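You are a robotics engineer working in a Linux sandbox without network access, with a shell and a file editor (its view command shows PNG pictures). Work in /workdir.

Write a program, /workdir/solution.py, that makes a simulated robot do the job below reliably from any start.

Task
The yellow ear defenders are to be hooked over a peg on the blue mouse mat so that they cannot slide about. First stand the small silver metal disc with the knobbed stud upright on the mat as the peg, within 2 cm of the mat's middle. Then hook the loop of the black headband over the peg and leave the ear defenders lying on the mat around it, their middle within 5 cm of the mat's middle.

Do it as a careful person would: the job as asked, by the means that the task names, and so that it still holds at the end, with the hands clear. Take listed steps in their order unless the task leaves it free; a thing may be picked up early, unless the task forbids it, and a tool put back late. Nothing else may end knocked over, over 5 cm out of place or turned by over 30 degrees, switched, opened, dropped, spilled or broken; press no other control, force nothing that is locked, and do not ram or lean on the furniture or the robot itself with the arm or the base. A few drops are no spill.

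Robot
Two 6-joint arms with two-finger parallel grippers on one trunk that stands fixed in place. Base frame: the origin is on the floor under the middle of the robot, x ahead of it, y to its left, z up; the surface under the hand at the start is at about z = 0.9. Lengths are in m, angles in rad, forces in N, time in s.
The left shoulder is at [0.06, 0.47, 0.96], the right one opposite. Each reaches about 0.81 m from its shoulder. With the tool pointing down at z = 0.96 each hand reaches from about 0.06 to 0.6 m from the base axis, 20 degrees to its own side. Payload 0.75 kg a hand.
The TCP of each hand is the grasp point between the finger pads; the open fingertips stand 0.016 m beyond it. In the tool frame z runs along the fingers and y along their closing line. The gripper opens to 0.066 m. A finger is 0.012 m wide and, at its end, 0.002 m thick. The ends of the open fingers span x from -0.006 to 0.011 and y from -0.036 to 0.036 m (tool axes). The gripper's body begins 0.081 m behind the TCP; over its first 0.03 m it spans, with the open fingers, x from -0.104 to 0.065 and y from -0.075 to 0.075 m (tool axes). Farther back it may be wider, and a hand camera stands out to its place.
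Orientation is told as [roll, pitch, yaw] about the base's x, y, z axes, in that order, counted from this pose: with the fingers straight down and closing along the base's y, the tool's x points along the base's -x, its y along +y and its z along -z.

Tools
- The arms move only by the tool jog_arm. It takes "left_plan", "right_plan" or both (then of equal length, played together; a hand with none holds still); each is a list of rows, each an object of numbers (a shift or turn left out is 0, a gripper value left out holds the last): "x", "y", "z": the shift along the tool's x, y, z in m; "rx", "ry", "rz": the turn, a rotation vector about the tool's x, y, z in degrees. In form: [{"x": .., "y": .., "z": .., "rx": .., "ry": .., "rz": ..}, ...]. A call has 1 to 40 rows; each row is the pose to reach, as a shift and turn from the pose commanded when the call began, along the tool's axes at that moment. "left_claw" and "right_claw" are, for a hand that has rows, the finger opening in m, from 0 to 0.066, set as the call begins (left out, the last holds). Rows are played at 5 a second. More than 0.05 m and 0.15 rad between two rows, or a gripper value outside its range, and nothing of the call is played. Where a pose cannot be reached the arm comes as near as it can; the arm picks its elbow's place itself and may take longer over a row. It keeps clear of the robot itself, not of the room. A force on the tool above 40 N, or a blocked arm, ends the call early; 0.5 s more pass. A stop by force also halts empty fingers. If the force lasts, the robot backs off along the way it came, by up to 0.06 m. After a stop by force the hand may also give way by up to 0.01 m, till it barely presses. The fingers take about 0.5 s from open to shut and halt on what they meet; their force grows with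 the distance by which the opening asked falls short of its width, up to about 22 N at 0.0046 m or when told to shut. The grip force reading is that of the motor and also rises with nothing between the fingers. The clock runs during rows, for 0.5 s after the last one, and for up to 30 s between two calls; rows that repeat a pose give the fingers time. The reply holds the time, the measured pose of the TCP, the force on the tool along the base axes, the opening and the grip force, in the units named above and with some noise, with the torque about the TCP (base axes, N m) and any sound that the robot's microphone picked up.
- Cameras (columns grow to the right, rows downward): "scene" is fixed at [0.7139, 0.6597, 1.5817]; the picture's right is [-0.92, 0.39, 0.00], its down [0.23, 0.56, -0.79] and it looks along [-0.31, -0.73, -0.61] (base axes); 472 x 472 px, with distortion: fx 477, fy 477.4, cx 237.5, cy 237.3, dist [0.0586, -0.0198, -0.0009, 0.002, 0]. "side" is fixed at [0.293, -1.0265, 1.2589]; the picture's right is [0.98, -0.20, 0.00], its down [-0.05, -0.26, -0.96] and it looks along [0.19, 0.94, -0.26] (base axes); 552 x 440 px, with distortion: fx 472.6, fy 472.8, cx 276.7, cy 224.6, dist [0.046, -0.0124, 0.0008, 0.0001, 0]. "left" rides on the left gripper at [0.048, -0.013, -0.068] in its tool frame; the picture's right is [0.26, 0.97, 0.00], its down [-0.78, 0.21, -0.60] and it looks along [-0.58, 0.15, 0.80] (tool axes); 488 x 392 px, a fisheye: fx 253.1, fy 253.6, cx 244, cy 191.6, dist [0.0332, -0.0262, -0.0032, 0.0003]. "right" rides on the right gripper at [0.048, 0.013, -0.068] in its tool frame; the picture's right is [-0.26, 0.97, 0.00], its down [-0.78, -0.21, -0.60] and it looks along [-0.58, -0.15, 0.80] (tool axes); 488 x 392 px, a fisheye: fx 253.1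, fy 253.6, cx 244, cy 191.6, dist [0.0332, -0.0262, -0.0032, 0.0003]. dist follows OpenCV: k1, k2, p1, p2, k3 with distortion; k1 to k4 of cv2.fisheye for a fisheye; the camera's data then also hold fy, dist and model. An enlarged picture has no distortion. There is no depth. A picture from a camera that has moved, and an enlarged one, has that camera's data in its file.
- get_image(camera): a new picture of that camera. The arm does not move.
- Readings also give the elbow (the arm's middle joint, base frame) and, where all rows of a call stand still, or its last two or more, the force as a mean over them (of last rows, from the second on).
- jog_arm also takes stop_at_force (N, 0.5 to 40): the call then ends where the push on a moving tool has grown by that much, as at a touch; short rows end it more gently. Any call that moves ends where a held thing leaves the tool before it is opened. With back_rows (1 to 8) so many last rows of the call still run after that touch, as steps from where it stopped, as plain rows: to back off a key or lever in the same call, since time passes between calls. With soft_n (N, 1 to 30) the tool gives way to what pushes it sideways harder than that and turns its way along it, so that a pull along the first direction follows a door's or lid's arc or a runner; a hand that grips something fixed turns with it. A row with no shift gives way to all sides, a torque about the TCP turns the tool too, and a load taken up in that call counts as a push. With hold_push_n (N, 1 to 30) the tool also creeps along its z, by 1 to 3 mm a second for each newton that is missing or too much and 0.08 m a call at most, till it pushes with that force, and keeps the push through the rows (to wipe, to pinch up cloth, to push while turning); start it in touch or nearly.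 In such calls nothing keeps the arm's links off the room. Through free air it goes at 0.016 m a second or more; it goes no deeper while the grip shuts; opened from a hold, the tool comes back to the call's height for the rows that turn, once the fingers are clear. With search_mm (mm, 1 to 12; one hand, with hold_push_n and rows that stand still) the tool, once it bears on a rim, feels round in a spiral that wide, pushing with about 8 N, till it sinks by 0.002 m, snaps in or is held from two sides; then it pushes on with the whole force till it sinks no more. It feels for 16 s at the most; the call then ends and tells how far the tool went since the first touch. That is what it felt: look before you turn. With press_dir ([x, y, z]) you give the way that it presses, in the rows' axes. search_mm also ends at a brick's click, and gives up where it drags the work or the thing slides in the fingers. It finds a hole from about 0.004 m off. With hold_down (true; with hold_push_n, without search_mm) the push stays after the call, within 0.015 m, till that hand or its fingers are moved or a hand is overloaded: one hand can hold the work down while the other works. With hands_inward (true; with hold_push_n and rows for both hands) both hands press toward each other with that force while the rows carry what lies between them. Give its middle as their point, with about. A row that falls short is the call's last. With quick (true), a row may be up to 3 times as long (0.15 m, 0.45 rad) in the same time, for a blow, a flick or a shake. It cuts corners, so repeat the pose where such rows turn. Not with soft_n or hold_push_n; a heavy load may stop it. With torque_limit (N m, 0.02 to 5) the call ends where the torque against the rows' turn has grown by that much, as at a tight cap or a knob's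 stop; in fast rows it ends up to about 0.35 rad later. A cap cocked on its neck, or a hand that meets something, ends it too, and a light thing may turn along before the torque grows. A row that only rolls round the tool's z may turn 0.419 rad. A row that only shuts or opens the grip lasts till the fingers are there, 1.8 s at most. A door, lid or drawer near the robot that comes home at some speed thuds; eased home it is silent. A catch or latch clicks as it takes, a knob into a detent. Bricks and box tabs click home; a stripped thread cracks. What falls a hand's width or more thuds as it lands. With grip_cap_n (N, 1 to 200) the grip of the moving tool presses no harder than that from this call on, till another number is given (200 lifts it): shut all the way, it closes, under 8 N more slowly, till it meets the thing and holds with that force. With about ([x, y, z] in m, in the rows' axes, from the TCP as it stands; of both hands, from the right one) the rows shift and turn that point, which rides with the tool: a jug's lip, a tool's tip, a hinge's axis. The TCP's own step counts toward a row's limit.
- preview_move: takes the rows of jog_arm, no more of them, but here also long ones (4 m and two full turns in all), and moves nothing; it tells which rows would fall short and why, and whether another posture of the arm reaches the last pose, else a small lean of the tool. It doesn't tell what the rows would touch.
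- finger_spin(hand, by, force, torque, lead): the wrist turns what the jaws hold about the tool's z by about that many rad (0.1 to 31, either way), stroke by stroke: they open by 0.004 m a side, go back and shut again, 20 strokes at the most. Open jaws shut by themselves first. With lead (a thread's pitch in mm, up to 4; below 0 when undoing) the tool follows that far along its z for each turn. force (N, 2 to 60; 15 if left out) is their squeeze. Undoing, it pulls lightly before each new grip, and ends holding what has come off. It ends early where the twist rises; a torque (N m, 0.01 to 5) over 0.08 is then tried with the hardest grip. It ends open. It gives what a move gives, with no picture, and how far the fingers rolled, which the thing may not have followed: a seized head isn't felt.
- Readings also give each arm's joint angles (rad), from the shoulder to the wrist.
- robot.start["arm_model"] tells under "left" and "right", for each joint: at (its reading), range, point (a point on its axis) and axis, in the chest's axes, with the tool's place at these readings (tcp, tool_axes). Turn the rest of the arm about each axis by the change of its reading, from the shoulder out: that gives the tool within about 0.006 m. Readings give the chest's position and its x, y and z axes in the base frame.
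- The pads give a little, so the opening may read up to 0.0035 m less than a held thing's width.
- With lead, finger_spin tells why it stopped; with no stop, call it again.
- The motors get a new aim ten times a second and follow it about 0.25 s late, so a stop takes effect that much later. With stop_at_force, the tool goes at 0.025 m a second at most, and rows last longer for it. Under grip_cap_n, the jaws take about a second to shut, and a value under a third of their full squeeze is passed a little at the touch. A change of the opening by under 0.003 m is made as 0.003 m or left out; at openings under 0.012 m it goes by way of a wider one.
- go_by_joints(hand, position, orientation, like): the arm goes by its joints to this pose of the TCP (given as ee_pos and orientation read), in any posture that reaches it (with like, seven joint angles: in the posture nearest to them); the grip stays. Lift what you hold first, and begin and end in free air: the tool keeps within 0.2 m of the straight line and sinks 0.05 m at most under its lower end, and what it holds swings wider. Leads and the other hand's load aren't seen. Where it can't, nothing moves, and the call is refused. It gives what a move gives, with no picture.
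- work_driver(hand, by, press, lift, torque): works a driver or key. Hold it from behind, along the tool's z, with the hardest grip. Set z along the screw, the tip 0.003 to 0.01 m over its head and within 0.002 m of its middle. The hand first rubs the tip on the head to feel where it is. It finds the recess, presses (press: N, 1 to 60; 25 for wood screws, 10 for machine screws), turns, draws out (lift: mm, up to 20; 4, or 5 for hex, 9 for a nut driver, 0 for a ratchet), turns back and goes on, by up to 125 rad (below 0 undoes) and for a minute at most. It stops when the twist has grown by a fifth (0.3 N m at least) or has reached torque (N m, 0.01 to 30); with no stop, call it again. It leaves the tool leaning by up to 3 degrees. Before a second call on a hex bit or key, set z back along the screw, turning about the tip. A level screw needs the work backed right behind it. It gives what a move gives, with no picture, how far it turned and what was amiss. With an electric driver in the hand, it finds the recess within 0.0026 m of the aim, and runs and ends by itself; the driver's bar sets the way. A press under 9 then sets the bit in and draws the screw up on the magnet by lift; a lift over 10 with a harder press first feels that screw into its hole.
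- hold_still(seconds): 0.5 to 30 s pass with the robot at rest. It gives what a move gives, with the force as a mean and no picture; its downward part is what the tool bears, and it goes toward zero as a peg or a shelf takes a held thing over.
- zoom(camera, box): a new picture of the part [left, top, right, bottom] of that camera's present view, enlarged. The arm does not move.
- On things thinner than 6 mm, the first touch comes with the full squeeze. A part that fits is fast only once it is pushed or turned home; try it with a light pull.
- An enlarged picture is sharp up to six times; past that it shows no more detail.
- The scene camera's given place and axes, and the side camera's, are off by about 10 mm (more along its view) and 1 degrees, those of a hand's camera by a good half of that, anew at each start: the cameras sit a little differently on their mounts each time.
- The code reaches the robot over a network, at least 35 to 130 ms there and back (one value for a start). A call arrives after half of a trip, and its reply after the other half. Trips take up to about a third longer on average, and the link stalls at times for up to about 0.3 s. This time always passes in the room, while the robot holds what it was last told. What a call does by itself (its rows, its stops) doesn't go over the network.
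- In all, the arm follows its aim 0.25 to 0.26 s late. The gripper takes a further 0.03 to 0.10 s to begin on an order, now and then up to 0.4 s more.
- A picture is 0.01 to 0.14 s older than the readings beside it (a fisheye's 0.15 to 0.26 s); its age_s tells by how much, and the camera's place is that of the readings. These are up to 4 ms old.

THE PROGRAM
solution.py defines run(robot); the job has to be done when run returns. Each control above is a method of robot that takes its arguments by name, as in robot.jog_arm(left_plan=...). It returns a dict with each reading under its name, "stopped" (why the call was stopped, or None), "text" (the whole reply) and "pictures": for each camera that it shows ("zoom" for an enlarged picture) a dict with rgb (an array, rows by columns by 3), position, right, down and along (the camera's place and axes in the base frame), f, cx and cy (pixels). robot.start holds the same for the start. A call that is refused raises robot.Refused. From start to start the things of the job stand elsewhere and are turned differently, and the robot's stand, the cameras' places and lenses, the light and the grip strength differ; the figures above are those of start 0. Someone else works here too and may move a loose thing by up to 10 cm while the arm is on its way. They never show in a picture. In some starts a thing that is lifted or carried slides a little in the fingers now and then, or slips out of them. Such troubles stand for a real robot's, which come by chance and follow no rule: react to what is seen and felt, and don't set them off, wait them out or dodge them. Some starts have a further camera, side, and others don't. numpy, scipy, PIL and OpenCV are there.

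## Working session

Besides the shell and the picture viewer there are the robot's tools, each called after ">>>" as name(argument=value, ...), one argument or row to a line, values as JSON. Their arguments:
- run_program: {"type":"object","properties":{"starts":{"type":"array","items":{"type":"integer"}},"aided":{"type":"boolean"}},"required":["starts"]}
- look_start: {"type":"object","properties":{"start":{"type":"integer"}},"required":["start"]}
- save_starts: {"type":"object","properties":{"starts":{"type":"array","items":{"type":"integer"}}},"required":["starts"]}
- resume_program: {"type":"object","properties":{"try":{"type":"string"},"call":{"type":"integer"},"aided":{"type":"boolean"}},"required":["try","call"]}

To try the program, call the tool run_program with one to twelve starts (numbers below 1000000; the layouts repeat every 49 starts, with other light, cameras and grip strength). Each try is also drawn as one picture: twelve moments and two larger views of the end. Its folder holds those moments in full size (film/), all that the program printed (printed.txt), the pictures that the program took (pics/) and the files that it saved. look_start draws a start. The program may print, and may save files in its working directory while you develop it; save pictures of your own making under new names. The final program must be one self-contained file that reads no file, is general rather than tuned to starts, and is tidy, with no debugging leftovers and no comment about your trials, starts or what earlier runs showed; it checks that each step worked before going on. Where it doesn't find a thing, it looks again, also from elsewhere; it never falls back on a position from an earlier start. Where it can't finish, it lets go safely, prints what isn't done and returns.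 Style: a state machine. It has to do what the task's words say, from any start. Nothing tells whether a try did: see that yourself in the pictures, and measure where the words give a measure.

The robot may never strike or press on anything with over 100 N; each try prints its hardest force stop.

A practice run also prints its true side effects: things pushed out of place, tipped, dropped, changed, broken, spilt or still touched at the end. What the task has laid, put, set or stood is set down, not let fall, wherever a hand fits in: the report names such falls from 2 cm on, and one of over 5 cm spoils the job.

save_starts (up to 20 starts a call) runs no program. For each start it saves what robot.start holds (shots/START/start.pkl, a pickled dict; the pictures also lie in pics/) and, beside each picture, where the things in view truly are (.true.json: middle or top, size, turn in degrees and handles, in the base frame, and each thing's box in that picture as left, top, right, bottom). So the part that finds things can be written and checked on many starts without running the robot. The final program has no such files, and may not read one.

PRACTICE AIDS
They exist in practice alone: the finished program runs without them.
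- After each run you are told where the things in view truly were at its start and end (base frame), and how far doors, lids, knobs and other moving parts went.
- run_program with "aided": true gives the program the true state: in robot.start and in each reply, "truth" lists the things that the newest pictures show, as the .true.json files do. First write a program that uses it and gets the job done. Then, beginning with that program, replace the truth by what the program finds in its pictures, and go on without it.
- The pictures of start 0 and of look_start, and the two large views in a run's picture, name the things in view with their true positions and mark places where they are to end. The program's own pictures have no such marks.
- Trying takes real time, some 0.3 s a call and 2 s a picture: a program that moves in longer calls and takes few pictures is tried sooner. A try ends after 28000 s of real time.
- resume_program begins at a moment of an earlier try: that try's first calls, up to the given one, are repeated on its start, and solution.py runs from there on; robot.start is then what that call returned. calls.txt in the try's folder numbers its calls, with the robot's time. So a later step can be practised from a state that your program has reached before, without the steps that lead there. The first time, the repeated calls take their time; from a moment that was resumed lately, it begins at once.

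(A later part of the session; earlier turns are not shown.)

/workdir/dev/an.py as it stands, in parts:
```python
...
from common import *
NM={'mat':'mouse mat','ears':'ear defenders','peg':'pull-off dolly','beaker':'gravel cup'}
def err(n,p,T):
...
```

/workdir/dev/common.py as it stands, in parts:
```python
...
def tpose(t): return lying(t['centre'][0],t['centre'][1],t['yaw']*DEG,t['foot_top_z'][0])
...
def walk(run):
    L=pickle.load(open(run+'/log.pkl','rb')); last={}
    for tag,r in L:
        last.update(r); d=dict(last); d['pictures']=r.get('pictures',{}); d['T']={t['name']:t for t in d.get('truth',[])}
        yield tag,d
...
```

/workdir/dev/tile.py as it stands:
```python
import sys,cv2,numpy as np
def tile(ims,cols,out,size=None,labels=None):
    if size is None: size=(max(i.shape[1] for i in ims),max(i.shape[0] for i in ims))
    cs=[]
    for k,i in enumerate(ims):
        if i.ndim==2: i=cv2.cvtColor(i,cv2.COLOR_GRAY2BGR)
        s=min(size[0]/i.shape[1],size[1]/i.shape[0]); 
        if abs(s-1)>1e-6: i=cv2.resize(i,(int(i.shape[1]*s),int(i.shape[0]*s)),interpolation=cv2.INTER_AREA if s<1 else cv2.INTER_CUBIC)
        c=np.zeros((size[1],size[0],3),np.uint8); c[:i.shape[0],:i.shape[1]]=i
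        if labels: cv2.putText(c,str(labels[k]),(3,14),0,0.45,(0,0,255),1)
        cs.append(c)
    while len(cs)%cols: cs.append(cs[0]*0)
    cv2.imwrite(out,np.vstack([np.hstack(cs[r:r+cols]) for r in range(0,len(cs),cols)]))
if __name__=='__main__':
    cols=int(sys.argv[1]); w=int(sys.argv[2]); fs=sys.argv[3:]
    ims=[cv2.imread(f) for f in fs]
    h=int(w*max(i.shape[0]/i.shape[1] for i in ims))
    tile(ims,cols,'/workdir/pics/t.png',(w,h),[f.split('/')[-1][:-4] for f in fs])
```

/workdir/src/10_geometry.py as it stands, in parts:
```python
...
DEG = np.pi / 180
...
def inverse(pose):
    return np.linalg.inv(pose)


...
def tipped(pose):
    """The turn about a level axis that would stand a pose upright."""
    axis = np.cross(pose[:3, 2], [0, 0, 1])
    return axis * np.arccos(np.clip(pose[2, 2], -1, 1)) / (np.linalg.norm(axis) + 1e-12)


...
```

View /workdir/runs/013_start13/film.png

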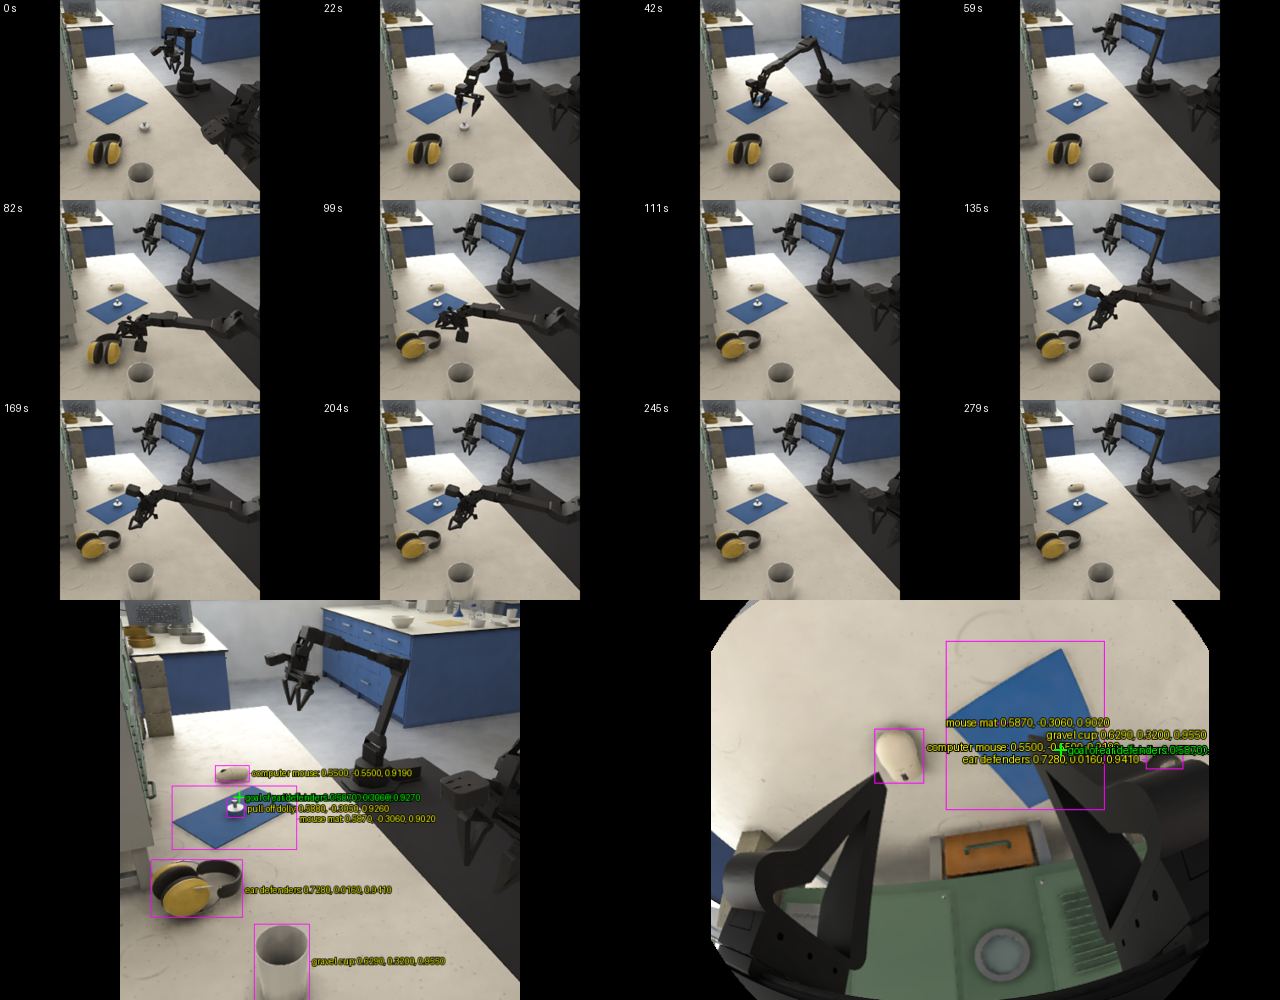

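```bash
cd /workdir && export OMP_NUM_THREADS=1; python3 dev/an.py runs/013_start13 | head -90
```

```text
c0 t0 cpu1 SURVEY None 
c4 t8 cpu5 INSPECT None mat(6,-2,-1d) ears(-8,11,0d) beaker(7,-18) peg(-11,10)
     c7 r mat(5,1,-0d) tilt [-2.7  1.2  0.5] rise 4
c7 t15 cpu5 LOCATE peg 
     c9 r peg(6,9) tilt [-2.6  0.9  0.5] rise 4
     c9 r ears(7,13,0d) tilt [-2.6  0.9  0.5] rise 4
c9 t18 cpu5 PLAN peg 
c9 t18 cpu7 APPROACH peg right phi -179 lean 27 tw 0 final True
     c11 r peg(1,11) tilt [-3.1  0.5  0.8] rise 3
     c13 r peg(-0,10) tilt [-3.2  0.4  0.8] rise 2
     c15 r peg(-1,10) tilt [-3.4  0.6  0.9] rise 2
c15 t26 cpu8 PICK_UP peg 
     c18 held True peg(-0,10) tilt 1/1 low 21/21 w 0.0488
c18 t29 cpu8 CONVEY peg sag 0
     c20 held True peg(2,7) tilt 1/0 low 26/25 w 0.0488
     c20 r mat(3,7,2d) tilt [-3.4  1.6  1. ] rise 2
c20 t36 cpu8 SET_DOWN peg sag 0
c24 t40 cpu8 LET_GO peg true low 0.904
c26 t44 cpu8 INSPECT peg mat(3,7,2d) ears(7,13,0d) beaker(7,-18) peg(0,6)
     c28 r mat(4,4,-0d) tilt [-3.3  1.4  1. ] rise 4
     c28 r peg(4,5) tilt [-3.3  1.4  1. ] rise 4
c28 t47 cpu8 LOCATE ears 
     c31 l ears(-0,-9,-4d) tilt [ 2.1 -1.4 -1.6] rise 3
     c31 l beaker NOT SEEN tilt [ 2.1 -1.4 -1.6] rise 3
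c31 t54 cpu8 PLAN ears 
c31 t54 cpu9 RECOVER ears 
c31 t54 cpu9 INSPECT ears mat(4,4,-0d) ears(-0,-9,-4d) beaker(7,-18) peg(4,5)
     c34 r mat(4,4,-1d) tilt [-3.2  1.5  1. ] rise 5
     c34 r peg(4,5) tilt [-3.2  1.5  1. ] rise 5
c34 t62 cpu10 LOCATE ears 
     c37 l ears(0,-8,-4d) tilt [ 2.2 -1.4 -1.6] rise 3
     c37 l beaker NOT SEEN tilt [ 2.2 -1.4 -1.6] rise 3
c37 t69 cpu10 PLAN ears 
c37 t69 cpu11 APPROACH ears left phi 55 lean 31 tw 36 final False
     c39 l ears(5,-7,-5d) tilt [ 2.6 -1.5 -2.1] rise 4
     c42 l ears(5,-6,-5d) tilt [ 2.4 -1.6 -1.9] rise 2
     c45 l ears(4,-5,-3d) tilt [ 2.6 -1.3 -2. ] rise 3
c49 t86 cpu12 PICK_UP ears 
   call 52 STOP stopped in row 2 (left hand): the force on the tool passed its limit at 40 N (the readings are from after the stop); the commanded pose is now the measured one
c52 t91 cpu12 RECOVER ears 
c53 t92 cpu12 SET_DOWN ears sag 0
   call 54 STOP stopped in row 3 (left hand): the force on the tool passed its limit at 40 N (the readings are from after the stop); the commanded pose is now the measured one
c54 t94 cpu12 RECOVER ears 
c55 t95 cpu12 SET_DOWN ears sag 0
   call 56 STOP stopped in row 4 (left hand): the force on the tool passed its limit at 40 N (the readings are from after the stop); the commanded pose is now the measured one
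c56 t96 cpu12 RECOVER ears 
c57 t97 cpu12 LET_GO ears true low 0.9
c58 t99 cpu12 INSPECT ears mat(4,4,-1d) ears(-22,38,47d) beaker(7,-18) peg(4,5)
     c61 r mat(4,4,-1d) tilt [-3.2  1.5  1. ] rise 4
     c61 r peg(4,5) tilt [-3.2  1.5  1. ] rise 4
c61 t108 cpu12 LOCATE ears 
     c64 l ears(-2,-11,-4d) tilt [ 2.3 -1.1 -1.9] rise 4
     c66 l ears(1,-9,-4d) tilt [ 2.3 -1.  -1.9] rise 5
c66 t118 cpu13 PLAN ears 
c66 t118 cpu15 RECOVER ears 
c66 t118 cpu15 INSPECT ears mat(4,4,-1d) ears(1,-9,-4d) beaker(7,-18) peg(4,5)
     c69 r mat(4,4,-1d) tilt [-3.1  1.5  1. ] rise 4
     c69 r peg(4,5) tilt [-3.1  1.5  1. ] rise 4
c69 t127 cpu15 LOCATE ears 
     c72 l ears(1,-10,-4d) tilt [ 2.3 -0.9 -1.9] rise 4
c72 t134 cpu16 PLAN ears 
c72 t134 cpu18 RECOVER ears 
c72 t134 cpu18 INSPECT ears mat(4,4,-1d) ears(1,-10,-4d) beaker(7,-18) peg(4,5)
     c75 r mat(4,4,-1d) tilt [-3.1  1.5  1. ] rise 4
     c75 r peg(4,5) tilt [-3.1  1.5  1. ] rise 4
c75 t144 cpu18 LOCATE ears 
     c78 l ears(1,-9,-4d) tilt [ 2.3 -1.  -1.9] rise 4
c78 t152 cpu18 PLAN ears 
c78 t152 cpu20 RECOVER ears 
c78 t152 cpu20 INSPECT ears mat(4,4,-1d) ears(1,-9,-4d) beaker(7,-18) peg(4,5)
     c81 r mat(4,4,-1d) tilt [-3.1  1.5  1. ] rise 4
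     c81 r peg(4,4) tilt [-3.1  1.5  1. ] rise 4
c81 t161 cpu21 LOCATE ears 
     c84 l ears(1,-9,-4d) tilt [ 2.4 -1.1 -1.9] rise 4
c84 t169 cpu21 PLAN ears 
c84 t169 cpu23 RECOVER ears 
c84 t169 cpu23 INSPECT ears mat(4,4,-1d) ears(1,-9,-4d) beaker(7,-18) peg(4,4)
     c87 r mat(4,4,-1d) tilt [-3.1  1.5  1. ] rise 4
     c87 r peg(4,6) tilt [-3.1  1.5  1. ] rise 4
c87 t179 cpu24 LOCATE ears 
     c90 l ears(1,-9,-4d) tilt [ 2.3 -1.  -1.8] rise 4
c90 t187 cpu24 PLAN ears 
c90 t187 cpu26 RECOVER ears 
c90 t187 cpu26 INSPECT ears mat(4,4,-1d) ears(1,-9,-4d) beaker(7,-18) peg(4,6)
     c93 r mat(4,4,-1d) tilt [-3.1  1.5  1. ] rise 4
     c93 r peg(4,5) tilt [-3.1  1.5  1. ] rise 4
c93 t196 cpu27 LOCATE ears 
     c96 l ears(1,-9,-4d) tilt [ 2.3 -1.1 -1.9] rise 4
c96 t204 cpu27 PLAN ears 
c96 t204 cpu29 RECOVER ears 
```

```bash
cd /workdir && export OMP_NUM_THREADS=1; cat > dev/calls.py <<'E'
import os; os.chdir('/workdir')
from common import *
k=0; a,b=int(sys.argv[2]),int(sys.argv[3])
for tag,r in walk(sys.argv[1]):
    if tag[0]=='call':
        k+=1
        if a<=k<=b:
            h=[s for s in('left','right') if s+'_plan' in tag[2]]
            h=h[0] if h else sys.argv[4]
            t=r['T'].get('ear defenders')
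            print(k,tag[1],len(tag[2].get(h+'_plan',[])),tag[2].get(h+'_claw'),'t%.1f'%r['time'],np.round(r[h+'_ee_pos'],3),'q',np.round(r[h+'_joint angles'],2),'F',r[h+'_wrist_force'],'w',r[h+'_grip_width'],(r.get('stopped') or '')[:20],t and (t['centre'],t['yaw'],t['tilt']))
E
python3 dev/calls.py runs/013_start13 37 58 left; python3 dev/an.py runs/013_start13 39 42 45; ls runs/013_start13/film
```

```text
37 get_image 0 None t68.7 [0.59 0.13 1.06] q [ 0.59  0.62  0.    0.76 -0.05  1.19  0.  ] F [-19.7, 15.1, -7.8] w 0.066  ([0.707, 0.061, 0.941], 158.0, 0)
38 jog_arm 25 0.032 t76.3 [0.59 0.05 0.98] q [ 0.67  0.63  0.    1.14 -0.02  0.49  2.24] F [3.2, -2.1, 5.6] w 0.032  ([0.707, 0.061, 0.941], 158.0, 0)
39 get_image 0 None t76.3 [0.59 0.05 0.98] q [ 0.67  0.63  0.    1.14 -0.02  0.49  2.24] F [3.2, -2.1, 5.6] w 0.032  ([0.707, 0.061, 0.941], 158.0, 0)
40 jog_arm 6 None t78.3 [0.62 0.03 0.95] q [ 0.66  0.84  0.    0.86 -0.01  0.57  2.23] F [-22.1, 16.0, -2.1] w 0.032  ([0.707, 0.061, 0.941], 158.0, 0)
41 jog_arm 2 None t79.3 [0.62 0.03 0.95] q [0.66 0.85 0.   0.85 0.   0.57 2.21] F [-21.4, 17.9, -2.8] w 0.032  ([0.707, 0.061, 0.941], 158.0, 0)
42 get_image 0 None t79.3 [0.62 0.03 0.95] q [0.66 0.85 0.   0.85 0.   0.57 2.21] F [-21.4, 17.9, -2.8] w 0.032  ([0.707, 0.061, 0.941], 158.0, 0)
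43 jog_arm 4 None t80.9 [0.64 0.02 0.93] q [0.66 1.   0.   0.61 0.02 0.66 2.19] F [-26.5, 20.1, -1.9] w 0.032  ([0.707, 0.061, 0.941], 158.0, 0)
44 jog_arm 2 None t81.9 [0.64 0.01 0.94] q [0.66 0.99 0.   0.61 0.03 0.66 2.18] F [25.8, -18.3, -2.7] w 0.032  ([0.707, 0.061, 0.941], 158.0, 0)
45 get_image 0 None t81.9 [0.64 0.01 0.94] q [0.66 0.99 0.   0.61 0.03 0.66 2.18] F [25.8, -18.3, -2.7] w 0.032  ([0.707, 0.061, 0.941], 158.0, 0)
46 jog_arm 2 None t83.4 [0.64 0.01 0.93] q [ 0.68  1.    0.    0.6  -0.05  0.66  2.27] F [-7.4, 6.6, 2.8] w 0.032  ([0.707, 0.061, 0.941], 158.0, 0)
47 jog_arm 2 None t84.4 [0.64 0.01 0.94] q [ 0.68  0.99  0.    0.61 -0.05  0.65  2.28] F [18.3, -14.0, -3.9] w 0.032  ([0.707, 0.061, 0.941], 158.0, 0)
48 jog_arm 2 None t85.4 [0.64 0.01 0.93] q [ 0.68  1.    0.    0.61 -0.05  0.65  2.28] F [-14.9, 12.3, 1.4] w 0.032  ([0.707, 0.061, 0.941], 158.0, 0)
49 jog_arm 2 None t86.4 [0.64 0.01 0.93] q [ 0.68  1.01  0.    0.6  -0.05  0.65  2.28] F [0.1, 0.5, 3.1] w 0.032  ([0.707, 0.061, 0.941], 158.0, 0)
50 jog_arm 4 0.0 t88.0 [0.64 0.01 0.93] q [ 0.68  1.01  0.    0.6  -0.05  0.65  2.3 ] F [-13.0, 10.4, 0.3] w 0.0094  ([0.709, 0.052, 0.958], 146.0, 24)
51 jog_arm 6 None t89.8 [0.64 0.01 0.96] q [ 0.67  1.02  0.    0.49 -0.04  0.76  2.29] F [0.6, -0.9, -11.2] w 0.0094  ([0.71, 0.054, 0.981], 147.0, 24)
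52 jog_arm 2 None t91.4 [0.64 0.01 0.96] q [ 0.68  1.01  0.    0.5  -0.05  0.77  2.3 ] F [9.8, -8.0, 2.4] w 0.0094 stopped in row 2 (le ([0.707, 0.053, 0.985], 146.0, 23)
53 hold_still 0 None t92.5 [0.64 0.01 0.96] q [ 0.68  1.01  0.    0.5  -0.05  0.77  2.3 ] F [9.2, -6.1, 2.3] w 0.0094  ([0.706, 0.053, 0.985], 147.0, 23)
54 jog_arm 3 None t93.7 [0.64 0.01 0.95] q [ 0.68  1.    0.    0.54 -0.03  0.74  2.28] F [0.9, -0.6, -2.7] w 0.0094 stopped in row 3 (le ([0.706, 0.053, 0.978], 146.0, 23)
55 hold_still 0 None t94.8 [0.64 0.01 0.95] q [ 0.68  1.    0.    0.54 -0.03  0.74  2.28] F [-0.7, 1.1, -2.3] w 0.0094  ([0.706, 0.053, 0.978], 146.0, 23)
56 jog_arm 4 None t96.3 [0.63 0.01 0.98] q [ 0.68  0.95  0.    0.55 -0.03  0.75  2.28] F [5.0, -4.5, 3.5] w 0.0094 stopped in row 4 (le ([0.703, 0.052, 1.011], 146.0, 25)
57 hold_still 0 None t97.4 [0.64 0.01 0.98] q [ 0.68  0.95  0.    0.55 -0.03  0.74  2.27] F [2.5, -2.2, 3.9] w 0.0  ([0.728, 0.016, 0.941], 108.0, 0)
58 jog_arm 4 0.032 t99.0 [0.64 0.01 0.98] q [ 0.68  0.95  0.    0.55 -0.04  0.74  2.27] F [10.2, -7.8, 4.2] w 0.032  ([0.728, 0.016, 0.941], 108.0, 0)
00_0s.png
01_22s.png
02_42s.png
03_59s.png
04_82s.png
05_99s.png
06_111s.png
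07_135s.png
08_169s.png
09_204s.png
10_245s.png
11_279s.png
```

View /workdir/pics/t.png

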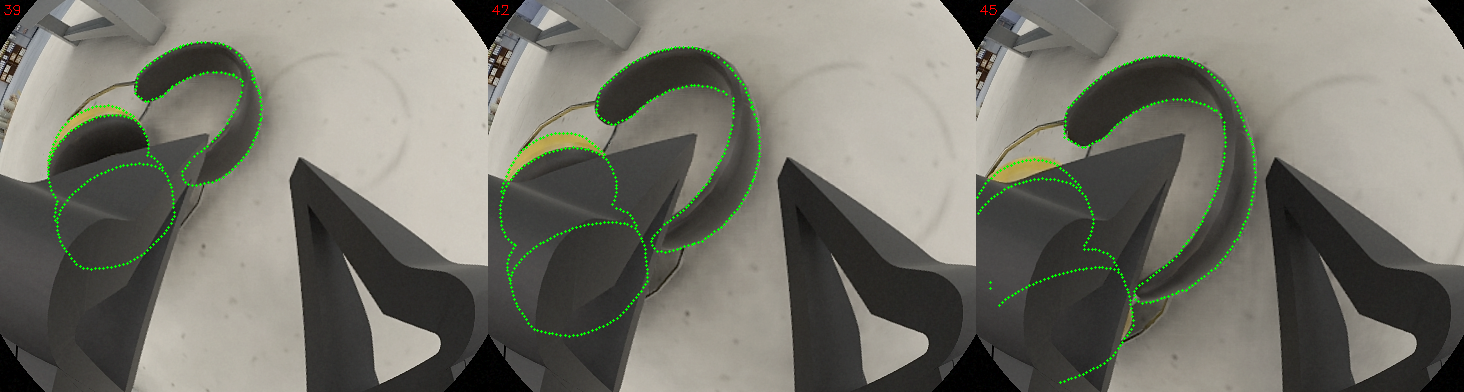

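```bash
cd /workdir && export OMP_NUM_THREADS=1; cat > dev/t_fr.py <<'E'
import os; os.chdir('/workdir')
from common import *
for run in sorted(glob.glob('runs/01[013]*')):
    out=run[5:]
    D={'left':[],'right':[]}
    for tag,r in walk(run):
        if tag[0]=='call' and tag[1]=='jog_arm':
            for h in D:
                if h+'_plan' in tag[2]: D[h].append((r[h+'_joint angles'][3],np.linalg.norm(r[h+'_wrist_force'])))
    for h in D:
        a=np.array(D[h])
        if len(a)==0: continue
        k=a[:,1]*np.sin(a[:,0]-0.196); m=a[:,0]<1.1
        out+='   %s n%d minel %.2f maxF %.0f k %.1f'%(h[0],m.sum(),a[:,0].min(),a[:,1].max(),k[m].max() if m.any() else 0)
    print(out)
E
python3 dev/t_fr.py; python3 dev/an.py runs/013_start31 | head -30;  python3 dev/an.py runs/013_start17 | sed -n 18,45p
```

```text
010_start0   l n2 minel 0.65 maxF 31 k 14.5   r n12 minel 0.84 maxF 24 k 17.7
010_start1   l n1 minel 0.84 maxF 27 k 16.3   r n15 minel 0.66 maxF 30 k 21.6
010_start3   l n3 minel 0.77 maxF 32 k 18.4   r n3 minel 0.80 maxF 28 k 16.9
011_start10   l n1 minel 0.81 maxF 24 k 13.9   r n12 minel 0.70 maxF 37 k 18.2
011_start2   l n0 minel 1.11 maxF 22 k 0.0   r n9 minel 0.64 maxF 34 k 23.8
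011_start4   l n4 minel 0.98 maxF 30 k 22.2   r n15 minel 0.63 maxF 35 k 21.4
011_start5   l n4 minel 0.86 maxF 27 k 21.2   r n18 minel 0.59 maxF 35 k 21.2
011_start6   l n7 minel 0.67 maxF 31 k 16.4   r n9 minel 0.68 maxF 27 k 16.7
011_start7   l n1 minel 1.02 maxF 23 k 17.1   r n14 minel 0.72 maxF 35 k 22.3
011_start8   l n30 minel 0.74 maxF 35 k 25.2   r n24 minel 0.64 maxF 33 k 20.2
011_start9   l n5 minel 0.85 maxF 28 k 21.4   r n13 minel 0.87 maxF 29 k 21.5
013_start11   l n5 minel 0.91 maxF 26 k 17.1   r n17 minel 0.73 maxF 38 k 22.2
013_start13   l n28 minel 0.49 maxF 33 k 17.0   r n18 minel 0.56 maxF 30 k 17.2
013_start17   l n16 minel 0.62 maxF 28 k 16.8   r n23 minel 0.65 maxF 32 k 16.5
013_start31   l n16 minel 0.66 maxF 33 k 20.4   r n14 minel 0.78 maxF 29 k 22.1
013_start34   l n6 minel 0.71 maxF 31 k 18.2   r n13 minel 0.65 maxF 30 k 19.1
013_start35   l n9 minel 0.88 maxF 29 k 22.4   r n14 minel 0.60 maxF 35 k 22.6
013_start5   l n7 minel 0.73 maxF 26 k 17.4   r n22 minel 0.59 maxF 33 k 20.8
013_start8   l n20 minel 0.76 maxF 30 k 21.3   r n42 minel 0.48 maxF 39 k 22.0
c0 t0 cpu1 SURVEY None 
c4 t10 cpu5 INSPECT None mat(-26,-14,-3d) ears(-27,10,3d) beaker(-33,1) peg(-5,-16)
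     c7 r mat(-0,10,4d) tilt [-3.1  0.1  0.6] rise 4
c7 t16 cpu5 LOCATE peg 
     c9 r peg(-1,11) tilt [-3.3 -0.4  0.6] rise 5
c9 t18 cpu5 PLAN peg 
c9 t18 cpu7 APPROACH peg right phi -180 lean 27 tw 0 final True
     c11 r peg(4,13) tilt [-4.  -0.5  1. ] rise 3
c11 t24 cpu8 RECOVER peg 
c11 t24 cpu8 INSPECT peg mat(-0,10,4d) ears(-27,10,3d) beaker(-33,1) peg(4,13)
     c13 r mat(-0,10,4d) tilt [-3.7 -0.   0.9] rise 3
c13 t28 cpu8 LOCATE peg 
     c15 r peg(-1,10) tilt [-3.8 -0.1  0.9] rise 4
c15 t30 cpu8 PLAN peg 
c15 t30 cpu11 APPROACH peg right phi -180 lean 27 tw 0 final True
     c17 r peg(-2,9) tilt [-4.6 -0.3  1.3] rise 2
     c19 r peg(-1,8) tilt [-4.6 -0.6  1.3] rise 3
     c21 r peg(-1,7) tilt [-4.5 -0.1  1.2] rise 2
c21 t40 cpu12 PICK_UP peg 
     c24 held True peg(-1,7) tilt 0/0 low 19/19 w 0.0487
c24 t44 cpu12 CONVEY peg sag 0
     c26 held True peg(0,7) tilt 1/1 low 24/23 w 0.0487
     c26 r mat(2,6,6d) tilt [-4.4  0.2  1.2] rise 2
c26 t50 cpu12 SET_DOWN peg sag 0
c30 t54 cpu12 LET_GO peg true low 0.904
c32 t58 cpu12 INSPECT peg mat(2,6,6d) ears(-27,10,3d) beaker(-33,1) peg(0,5)
     c34 r mat(-1,10,4d) tilt [-3.9  0.1  1.1] rise 2
     c34 r peg(-1,11) tilt [-3.9  0.1  1.1] rise 2
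c34 t60 cpu12 LOCATE ears 
     c37 l ears(-2,-6,-2d) tilt [-2.2 -0.6  0.2] rise 4
c23 t43 cpu10 CONVEY peg sag 0
     c25 held True peg(1,2) tilt 1/1 low 27/26 w 0.0486
     c25 r mat(3,-0,-2d) tilt [ 1.4 -1.4 -0.6] rise 3
c25 t49 cpu10 SET_DOWN peg sag 0
c28 t52 cpu10 LET_GO peg true low 0.904
c30 t56 cpu10 INSPECT peg mat(3,-0,-2d) ears(12,-11,-4d) beaker(-9,-1) peg(2,3)
     c32 r mat(3,-1,-2d) tilt [ 0.3 -1.  -0.4] rise 5
     c32 r peg(3,1) tilt [ 0.3 -1.  -0.4] rise 5
c32 t59 cpu11 LOCATE ears 
     c35 l ears(7,5,2d) tilt [ 0.8 -4.5 -0.2] rise 10
     c35 l beaker NOT SEEN tilt [ 0.8 -4.5 -0.2] rise 10
c35 t66 cpu11 PLAN ears 
c35 t66 cpu13 APPROACH ears left phi -158 lean 30 tw 0 final False
     c37 l ears(9,14,1d) tilt [ 0.4 -3.7  0.3] rise 8
c37 t70 cpu14 RECOVER ears 
c37 t70 cpu14 INSPECT ears mat(3,-1,-2d) ears(9,14,1d) beaker(-9,-1) peg(3,1)
     c40 r mat(3,-1,-3d) tilt [ 0.3 -0.9 -0.4] rise 5
     c40 r peg(3,1) tilt [ 0.3 -0.9 -0.4] rise 5
c40 t78 cpu14 LOCATE ears 
     c43 l ears(8,4,2d) tilt [ 0.6 -4.3  0.2] rise 9
     c43 l beaker NOT SEEN tilt [ 0.6 -4.3  0.2] rise 9
c43 t84 cpu14 PLAN ears 
c43 t84 cpu18 RECOVER ears 
c43 t84 cpu18 INSPECT ears mat(3,-1,-3d) ears(8,4,2d) beaker(-9,-1) peg(3,1)
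     c46 r mat(3,-1,-2d) tilt [ 0.3 -0.9 -0.4] rise 5
     c46 r peg(3,0) tilt [ 0.3 -0.9 -0.4] rise 5
c46 t95 cpu19 LOCATE ears 
     c49 l ears(8,4,1d) tilt [ 0.7 -4.5  0.2] rise 10
```

```bash
cd /workdir && export OMP_NUM_THREADS=1; python3 dev/an.py runs/013_start8 | sed -n 20,190p
```

```text
c30 t59 cpu8 SET_DOWN peg sag 0
c33 t62 cpu8 LET_GO peg true low 0.9
c35 t67 cpu8 LOCATE peg 
     c38 r peg(9,-3) tilt [-2.2 -2.2  0.8] rise 5
c38 t74 cpu8 PLAN peg 
c38 t74 cpu9 APPROACH peg right phi -178 lean 36 tw 0 final True
     c40 r peg(0,-0) tilt [-2.2 -1.8  0.7] rise 4
     c43 r peg(-0,1) tilt [-2.1 -1.   0.6] rise 4
     c45 r peg(2,3) tilt [-2.2 -2.   0.7] rise 5
c46 t85 cpu10 PICK_UP peg 
     c49 held True peg(2,2) tilt 1/1 low 19/19 w 0.0484
c49 t88 cpu10 CONVEY peg sag 0
   call 50 STOP stopped in row 10 (right hand): the held thing left the tool; the commanded pose is now the measured one
c50 t91 cpu10 RECOVER peg 
c51 t92 cpu10 LET_GO peg true low 0.9
c53 t97 cpu10 INSPECT peg mat(10,-3,-2d) ears(10,-6,-1d) beaker(-3,-13) peg(2,3)
     c55 r mat(8,-2,-2d) tilt [-2.4 -2.2  0.8] rise 5
c55 t99 cpu10 LOCATE peg 
     c57 r peg(9,-1) tilt [-2.7 -2.5  0.9] rise 6
c57 t102 cpu11 PLAN peg 
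c57 t102 cpu12 APPROACH peg right phi -178 lean 36 tw 0 final True
     c59 r peg(-0,0) tilt [-2.3 -1.5  0.6] rise 4
     c61 r peg(-1,2) tilt [-2.6 -0.7  0.7] rise 5
     c63 r peg(2,4) tilt [-2.4 -2.   0.7] rise 4
c64 t110 cpu12 PICK_UP peg 
     c67 held True peg(2,3) tilt 1/0 low 20/19 w 0.0484
c67 t114 cpu12 CONVEY peg sag 0
     c69 held True peg(3,5) tilt 0/1 low 27/26 w 0.0484
     c69 r mat(3,5,0d) tilt [-2.4 -2.1  0.7] rise 6
c69 t120 cpu12 SET_DOWN peg sag 0
c73 t124 cpu13 LET_GO peg true low 0.904
c75 t129 cpu13 INSPECT peg mat(3,5,0d) ears(10,-6,-1d) beaker(-3,-13) peg(4,4)
     c77 r mat(7,-2,-1d) tilt [-2.6 -2.1  0.8] rise 6
     c77 r peg(7,-1) tilt [-2.6 -2.1  0.8] rise 6
c77 t131 cpu13 LOCATE ears 
     c80 l ears(4,-8,-3d) tilt [0.7 0.5 0.2] rise 1
     c80 l beaker NOT SEEN tilt [0.7 0.5 0.2] rise 1
c80 t138 cpu13 PLAN ears 
c80 t138 cpu14 APPROACH ears left phi -60 lean 23 tw 11 final False
     c82 l ears(-2,-2,-3d) tilt [0.7 0.8 0.3] rise 1
     c84 l ears(-1,-2,-1d) tilt [-0.3  0.2  0.4] rise -0
     c87 l ears(-1,-1,-0d) tilt [-1.2  0.1  0.8] rise 0
c87 t147 cpu14 PICK_UP ears 
     c91 held True ears(0,-1,-2d) tilt 4/4 low 27/26 w 0.0105
c91 t151 cpu17 CONVEY ears sag 0
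     c93 held True ears(-1,-3,-2d) tilt 4/3 low 25/21 w 0.0105
c93 t161 cpu18 SET_DOWN ears sag 0
c99 t168 cpu18 LET_GO ears true low 0.897
c101 t172 cpu18 LOCATE ears 
     c103 l ears(1,-10,-2d) tilt [0.2 0.2 0.4] rise 2
c103 t177 cpu18 PLAN ears 
c103 t177 cpu21 APPROACH ears left phi 3 lean 0 tw 22 final False
     c105 l ears(-3,-5,-2d) tilt [ 0.5  1.7 -0.2] rise 1
     c107 l ears(-3,-3,-3d) tilt [-0.2  1.3 -0. ] rise 1
     c109 l ears(-3,-3,-3d) tilt [-0.1  1.2  0. ] rise 0
c109 t187 cpu21 PICK_UP ears 
     c113 held True ears(-2,-8,-2d) tilt 5/5 low 25/27 w 0.0105
c113 t191 cpu21 CONVEY ears sag 0
     c115 held True ears(2,-8,-2d) tilt 5/5 low 28/28 w 0.0105
c115 t197 cpu21 SET_DOWN ears sag 0
c119 t202 cpu21 LET_GO ears true low 0.899
c121 t206 cpu21 LOCATE ears 
     c124 r ears(9,-3,-2d) tilt [-2.2 -2.1  0.6] rise 5
c124 t213 cpu21 PLAN ears 
c124 t213 cpu23 APPROACH ears right phi -41 lean 32 tw 17 final True
     c126 r ears(3,2,1d) tilt [-2.1 -1.8  0.5] rise 3
     c128 r ears(2,2,1d) tilt [-2.  -1.9  0.4] rise 4
     c131 r ears(2,2,1d) tilt [-2.4 -1.8  0.7] rise 4
c131 t222 cpu23 PICK_UP ears 
     c134 held True ears(8,15,3d) tilt 12/20 low 6/-5 w 0.0109
c134 t226 cpu23 CONVEY ears sag 15
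     c136 held True ears(20,10,2d) tilt 25/26 low 27/3 w 0.0109
     c136 r mat(9,2,0d) tilt [-1.8 -2.1  0.5] rise 4
     c136 r peg(11,2) tilt [-1.8 -2.1  0.5] rise 4
     c138 held True ears(23,11,1d) tilt 30/30 low 25/-1 w 0.0109
     c138 r mat(6,3,0d) tilt [-2.1 -1.9  0.7] rise 3
     c138 r peg NOT SEEN tilt [-2.1 -1.9  0.7] rise 3
c138 t234 cpu27 SET_DOWN ears sag 16
c146 t248 cpu27 RECOVER ears 
c147 t249 cpu27 CONVEY ears sag 16
     c149 held True ears(-4,-4,8d) tilt 5/32 low 77/3 w 0.0109
c149 t253 cpu28 SET_DOWN ears sag 0
c155 t261 cpu28 LET_GO ears true low 0.891
c157 t266 cpu28 INSPECT ears mat(6,4,0d) ears(-10,-2,-10d) beaker(-3,-13) peg(8,4)
     c159 r mat(7,-3,-2d) tilt [-2.2 -2.2  0.7] rise 5
     c159 r ears(7,-0,-2d) tilt [-2.2 -2.2  0.7] rise 5
     c159 r peg(8,-1) tilt [-2.2 -2.2  0.7] rise 5
c159 t268 cpu29 LOCATE ears 
     c161 r ears(7,-4,-2d) tilt [-2.7 -1.8  0.8] rise 4
c161 t271 cpu29 PLAN ears 
c161 t271 cpu30 APPROACH ears right phi -40 lean 22 tw 17 final True
     c163 r ears(6,-2,0d) tilt [-2.5 -1.7  0.7] rise -2
     c165 r ears(5,-1,0d) tilt [-2.4 -1.8  0.7] rise -2
     c168 r ears(5,-1,1d) tilt [-1.7 -2.1  0.5] rise -3
c168 t280 cpu31 PICK_UP ears 
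     c172 held True ears(7,9,0d) tilt 13/14 low 33/25 w 0.0109
c172 t285 cpu31 CONVEY ears sag 0
     c174 held True ears(6,9,1d) tilt 12/13 low 35/29 w 0.0109
     c174 r mat(3,0,0d) tilt [-0.8 -2.5  0.1] rise -0
     c174 r peg NOT SEEN tilt [-0.8 -2.5  0.1] rise -0
     c176 held True ears(7,13,-0d) tilt 18/19 low 32/16 w 0.0109
     c176 r mat(8,2,-1d) tilt [-0.6 -3.1 -0.1] rise 2
     c176 r peg NOT SEEN tilt [-0.6 -3.1 -0.1] rise 2
c176 t292 cpu31 SET_DOWN ears sag 0
c182 t300 cpu31 LET_GO ears true low 0.897
c184 t304 cpu31 INSPECT ears mat(8,2,-1d) ears(0,-1,1d) beaker(-3,-13) peg(9,4)
     c186 r mat(10,-3,-1d) tilt [-1.9 -2.7  0.3] rise 4
     c186 r ears(9,-5,-1d) tilt [-1.9 -2.7  0.3] rise 4
     c186 r peg(9,-4) tilt [-1.9 -2.7  0.3] rise 4
c186 t306 cpu32 FINISH ears 
```

```bash
cd /workdir && export OMP_NUM_THREADS=1; python3 - <<'E'
import sys; sys.path.insert(0,'dev')
from common import *
for run in sorted(glob.glob('runs/01[013]*')):
    k=0; last={}; hold=False
    for tag,r in walk(run):
        if tag[0]=='state' and tag[1]=='pick_up': hold=tag[2]
        if tag[0]=='state' and tag[1] in('inspect','locate'): 
            if hold: last.pop({'peg':'pull-off dolly','ears':'ear defenders'}[hold],None)
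            hold=False
        if tag[0]=='call':
            k+=1
        if tag[0] in('call','start'):
            for n,t in r['T'].items():
                if n in last and not hold and np.linalg.norm(np.subtract(t['centre'],last[n]))>0.02: print(run,k,n,last[n],t['centre'])
                if not hold or n not in('pull-off dolly','ear defenders'): last[n]=t['centre']
E
python3 dev/an.py runs/013_start8 131 134 136 138 149 172 174 176 91
```

```text
runs/011_start10 12 pull-off dolly [0.26, -0.307, 0.922] [0.27, -0.366, 0.922]
runs/011_start8 15 pull-off dolly [0.461, 0.128, 0.922] [0.549, 0.119, 0.922]
runs/011_start8 90 gravel cup [0.613, 0.483, 0.964] [0.517, 0.537, 0.955]
runs/013_start17 36 ear defenders [0.626, 0.182, 0.941] [0.711, 0.222, 0.941]
runs/013_start31 10 pull-off dolly [0.316, -0.074, 0.922] [0.347, -0.128, 0.922]
```

View /workdir/pics/t.png

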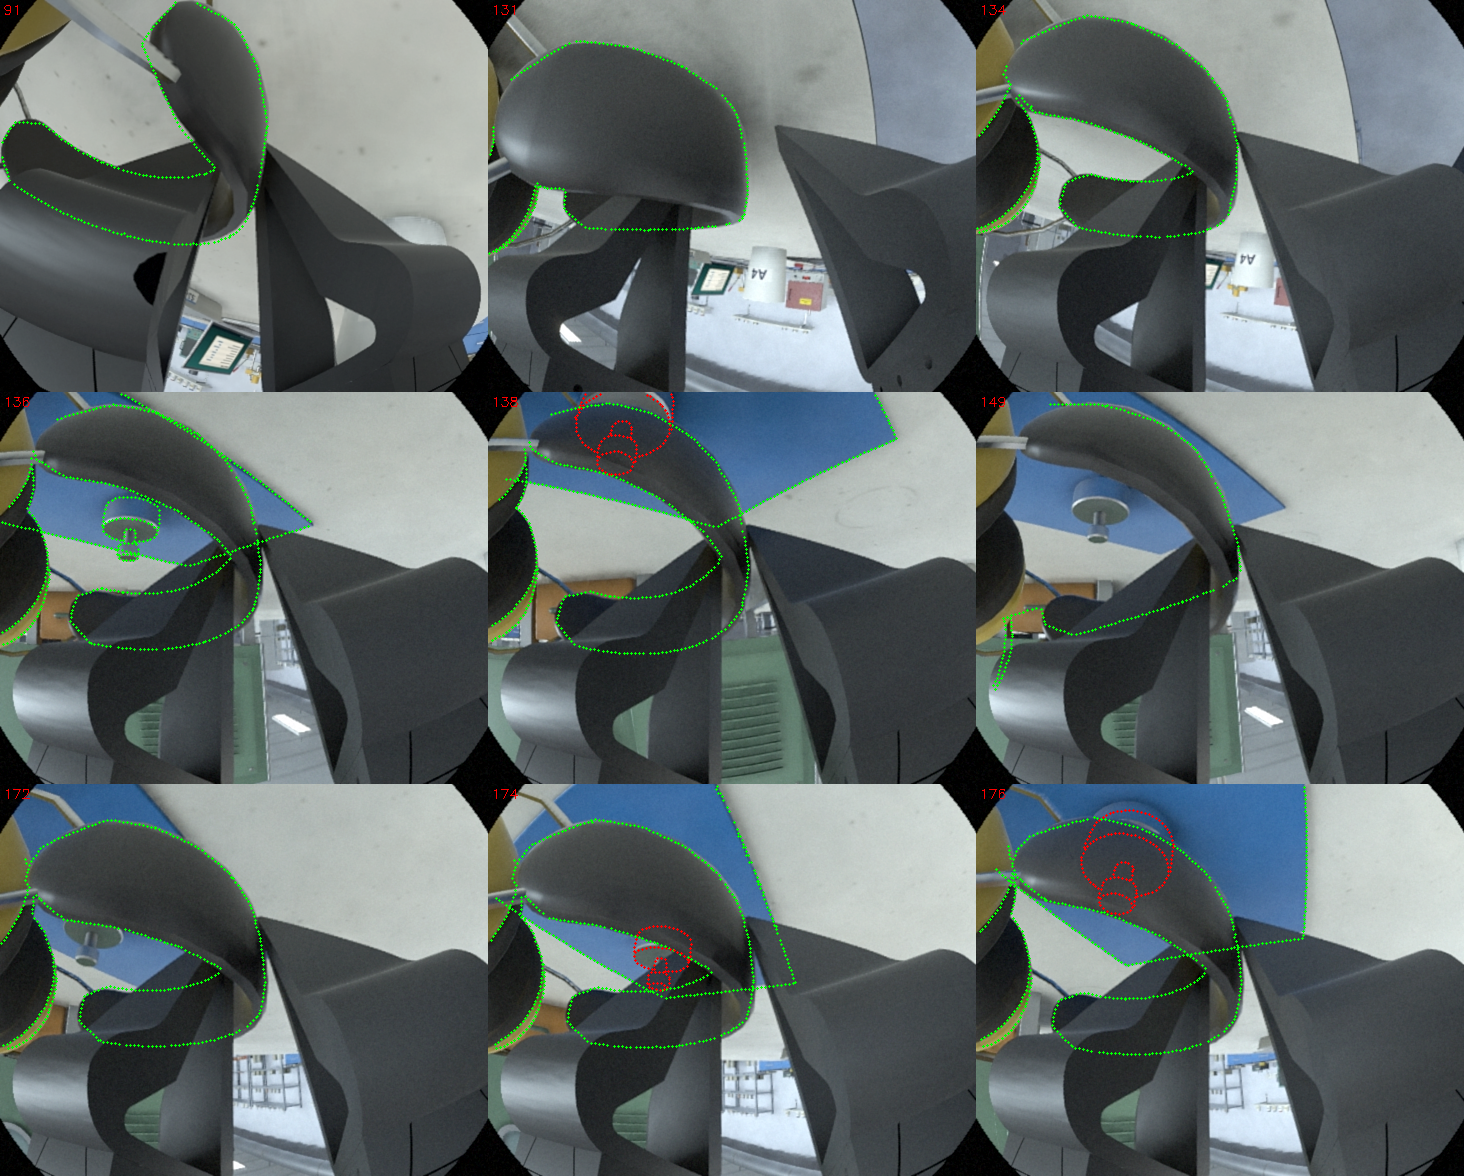

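```bash
cd /workdir && export OMP_NUM_THREADS=1; cat > dev/t_hold.py <<'E'
import os; os.chdir('/workdir')
from common import *
rows=[]
for run in sorted(sum([glob.glob('runs/'+a+'*') for a in sys.argv[1:]],[])):
    T={}; cur=None
    for tag,r in walk(run):
        T.update(r['T'])
        if tag[0]=='state' and tag[1]=='pick_up':
            cur=None
            if tag[2]=='ears':
                side,g=tag[4][:2]; phi=np.degrees(np.arctan2(g[0,3],g[1,3]-0.037))
                tang=np.array([np.cos(phi*DEG),-np.sin(phi*DEG),0])*np.sign(phi)
                lean=np.degrees(np.arcsin(g[:3,2]@tang))  # + : fingers point toward the band's end
                lever=np.cross(np.array([0,-0.03,0.04])-g[:3,3],[0,0,-1])@g[:3,1]
                cur=[run[5:],side[0],phi,lean,np.degrees(np.arcsin(abs(g[2,1]))),abs(lever)*1000,tag[4][3],[],g]; rows.append(cur)
                t=tpose(T['ear defenders']); cur.append((r[side+'_ee_pos'][2]-(t@g)[2,3])*1000)
        if tag[0]=='held' and cur and tag[2]=='ears':
            tool=tag[5]@inverse(tag[6]); h=cur[8]@inverse(tool)@tag[4]
            cur[7].append('%.0f(%.0f)'%(np.linalg.norm(tipped(h))/DEG,T['ear defenders']['tilt'])); 
            if len(cur)==10: cur.append(r[tag[1]+'_gripper_force'])
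for c in sorted(rows,key=lambda c:abs(c[2])): print('%-12s %s phi%4.0f ln%4.0f tw%3.0f lever %2.0f'%tuple(c[:6]),'dz %3.0f'%c[9],'F',c[10:],' '.join(c[7]))
E
python3 dev/t_hold.py 010 011 013
```

```text
010_start1   r phi   1 ln  12 tw 22 lever  1 dz  -5 F [23.6] 1(11) 5(8) 5(7)
010_start3   l phi  -1 ln  12 tw 22 lever  1 dz  -3 F [32.2] 3(7) 7(4) 7(7)
013_start34  r phi   1 ln -34 tw 22 lever  1 dz  -1 F [32.9] 7(7) 7(2) 7(5)
013_start35  r phi   1 ln -34 tw 22 lever  1 dz  -6 F [32.8] 5(5) 6(5) 5(7)
010_start0   r phi   3 ln   1 tw 22 lever  2 dz  -5 F [21.8] 4(3) 4(8) 4(8)
010_start1   r phi   3 ln   1 tw 22 lever  2 dz   6 F [22.5] 2(13) 2(13) 2(15)
011_start6   r phi   3 ln   1 tw 22 lever  2 dz   0 F [29.5] 4(4) 5(6) 5(9)
013_start8   l phi   3 ln   1 tw 22 lever  2 dz  -1 F [32.8] 5(5) 5(5)
010_start1   r phi  -3 ln   1 tw 22 lever  2 dz  -7 F [22.7] 2(2) 2(5) 2(9)
011_start4   l phi   3 ln   0 tw 10 lever  2 dz   1 F [20.1] 8(7) 13(13)
011_start6   l phi  -3 ln   0 tw 10 lever  2 dz  -1 F [29.1] 4(3) 4(4)
011_start7   r phi   5 ln -21 tw 22 lever  4 dz  -1 F [24.4] 3(3) 4(4) 4(10)
011_start4   r phi -17 ln  -1 tw 21 lever 24 dz  -2 F [19.8] 6(5)
011_start4   r phi -17 ln  -1 tw 21 lever 24 dz  -2 F [19.9] 6(5) 5(6) 8(15)
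010_start0   l phi  19 ln -13 tw 21 lever 23 dz  -2 F [21.6] 1(0) 1(1)
011_start5   l phi -19 ln -13 tw 21 lever 23 dz  -3 F [33.1] 9(8) 9(8)
011_start9   r phi -19 ln -13 tw 21 lever 23 dz   1 F [23.7] 6(6) 15(26) 15(29)
013_start31  l phi -20 ln -23 tw  9 lever 23 dz   5 F [32.8] 4(5) 4(5)
011_start8   l phi -20 ln -23 tw 21 lever 22 dz  -3 F [33.2] 10(10) 0(14)
013_start11  r phi  20 ln -23 tw 21 lever 22 dz   7 F [27.0] 1(0) 1(12) 1(12)
011_start2   r phi -21 ln -34 tw 21 lever 20 dz   2 F [33.3] 8(8) 8(10) 9(14)
011_start9   l phi  22 ln   0 tw  9 lever 20 dz  -5 F [23.8] 4(6) 6(6)
011_start5   r phi -40 ln -23 tw 17 lever 42 dz  -6 F [33.0] 6(5) 8(15) 12(20)
013_start31  r phi  40 ln -23 tw 17 lever 42 dz  -6 F [33.0] 5(6) 5(11) 5(10)
013_start5   r phi -40 ln -23 tw 17 lever 42 dz  -4 F [32.8] 8(8) 22(31) 23(31)
013_start8   r phi -40 ln -23 tw 17 lever 42 dz  -2 F [33.0] 7(14) 7(13) 11(19)
011_start10  r phi  41 ln -34 tw 17 lever 40 dz  -3 F [32.6] 9(8) 8(13) 9(17)
011_start8   r phi -41 ln -34 tw 17 lever 40 dz  -5 F [32.5] 6(6) 5(13) 6(12)
013_start8   r phi -41 ln -34 tw 17 lever 40 dz  -3 F [31.5] 12(20) 20(26) 23(30) 18(32)
013_start5   l phi -43 ln -11 tw 17 lever 38 dz  -5 F [33.3] 7(6) 8(5)
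013_start13  l phi  55 ln -37 tw 36 lever 37 dz  -4 F [] 
013_start8   l phi -60 ln -23 tw 11 lever 57 dz   1 F [32.6] 5(4) 5(3)
013_start11  l phi-156 ln  -6 tw  0 lever 21 dz  -5 F [27.4] 1(1) 1(1)
013_start34  l phi 158 ln -11 tw  0 lever 28 dz  -1 F [32.7] 1(1) 1(1)
013_start35  l phi 158 ln -11 tw  0 lever 28 dz  -4 F [33.1] 1(0) 1(2)
```

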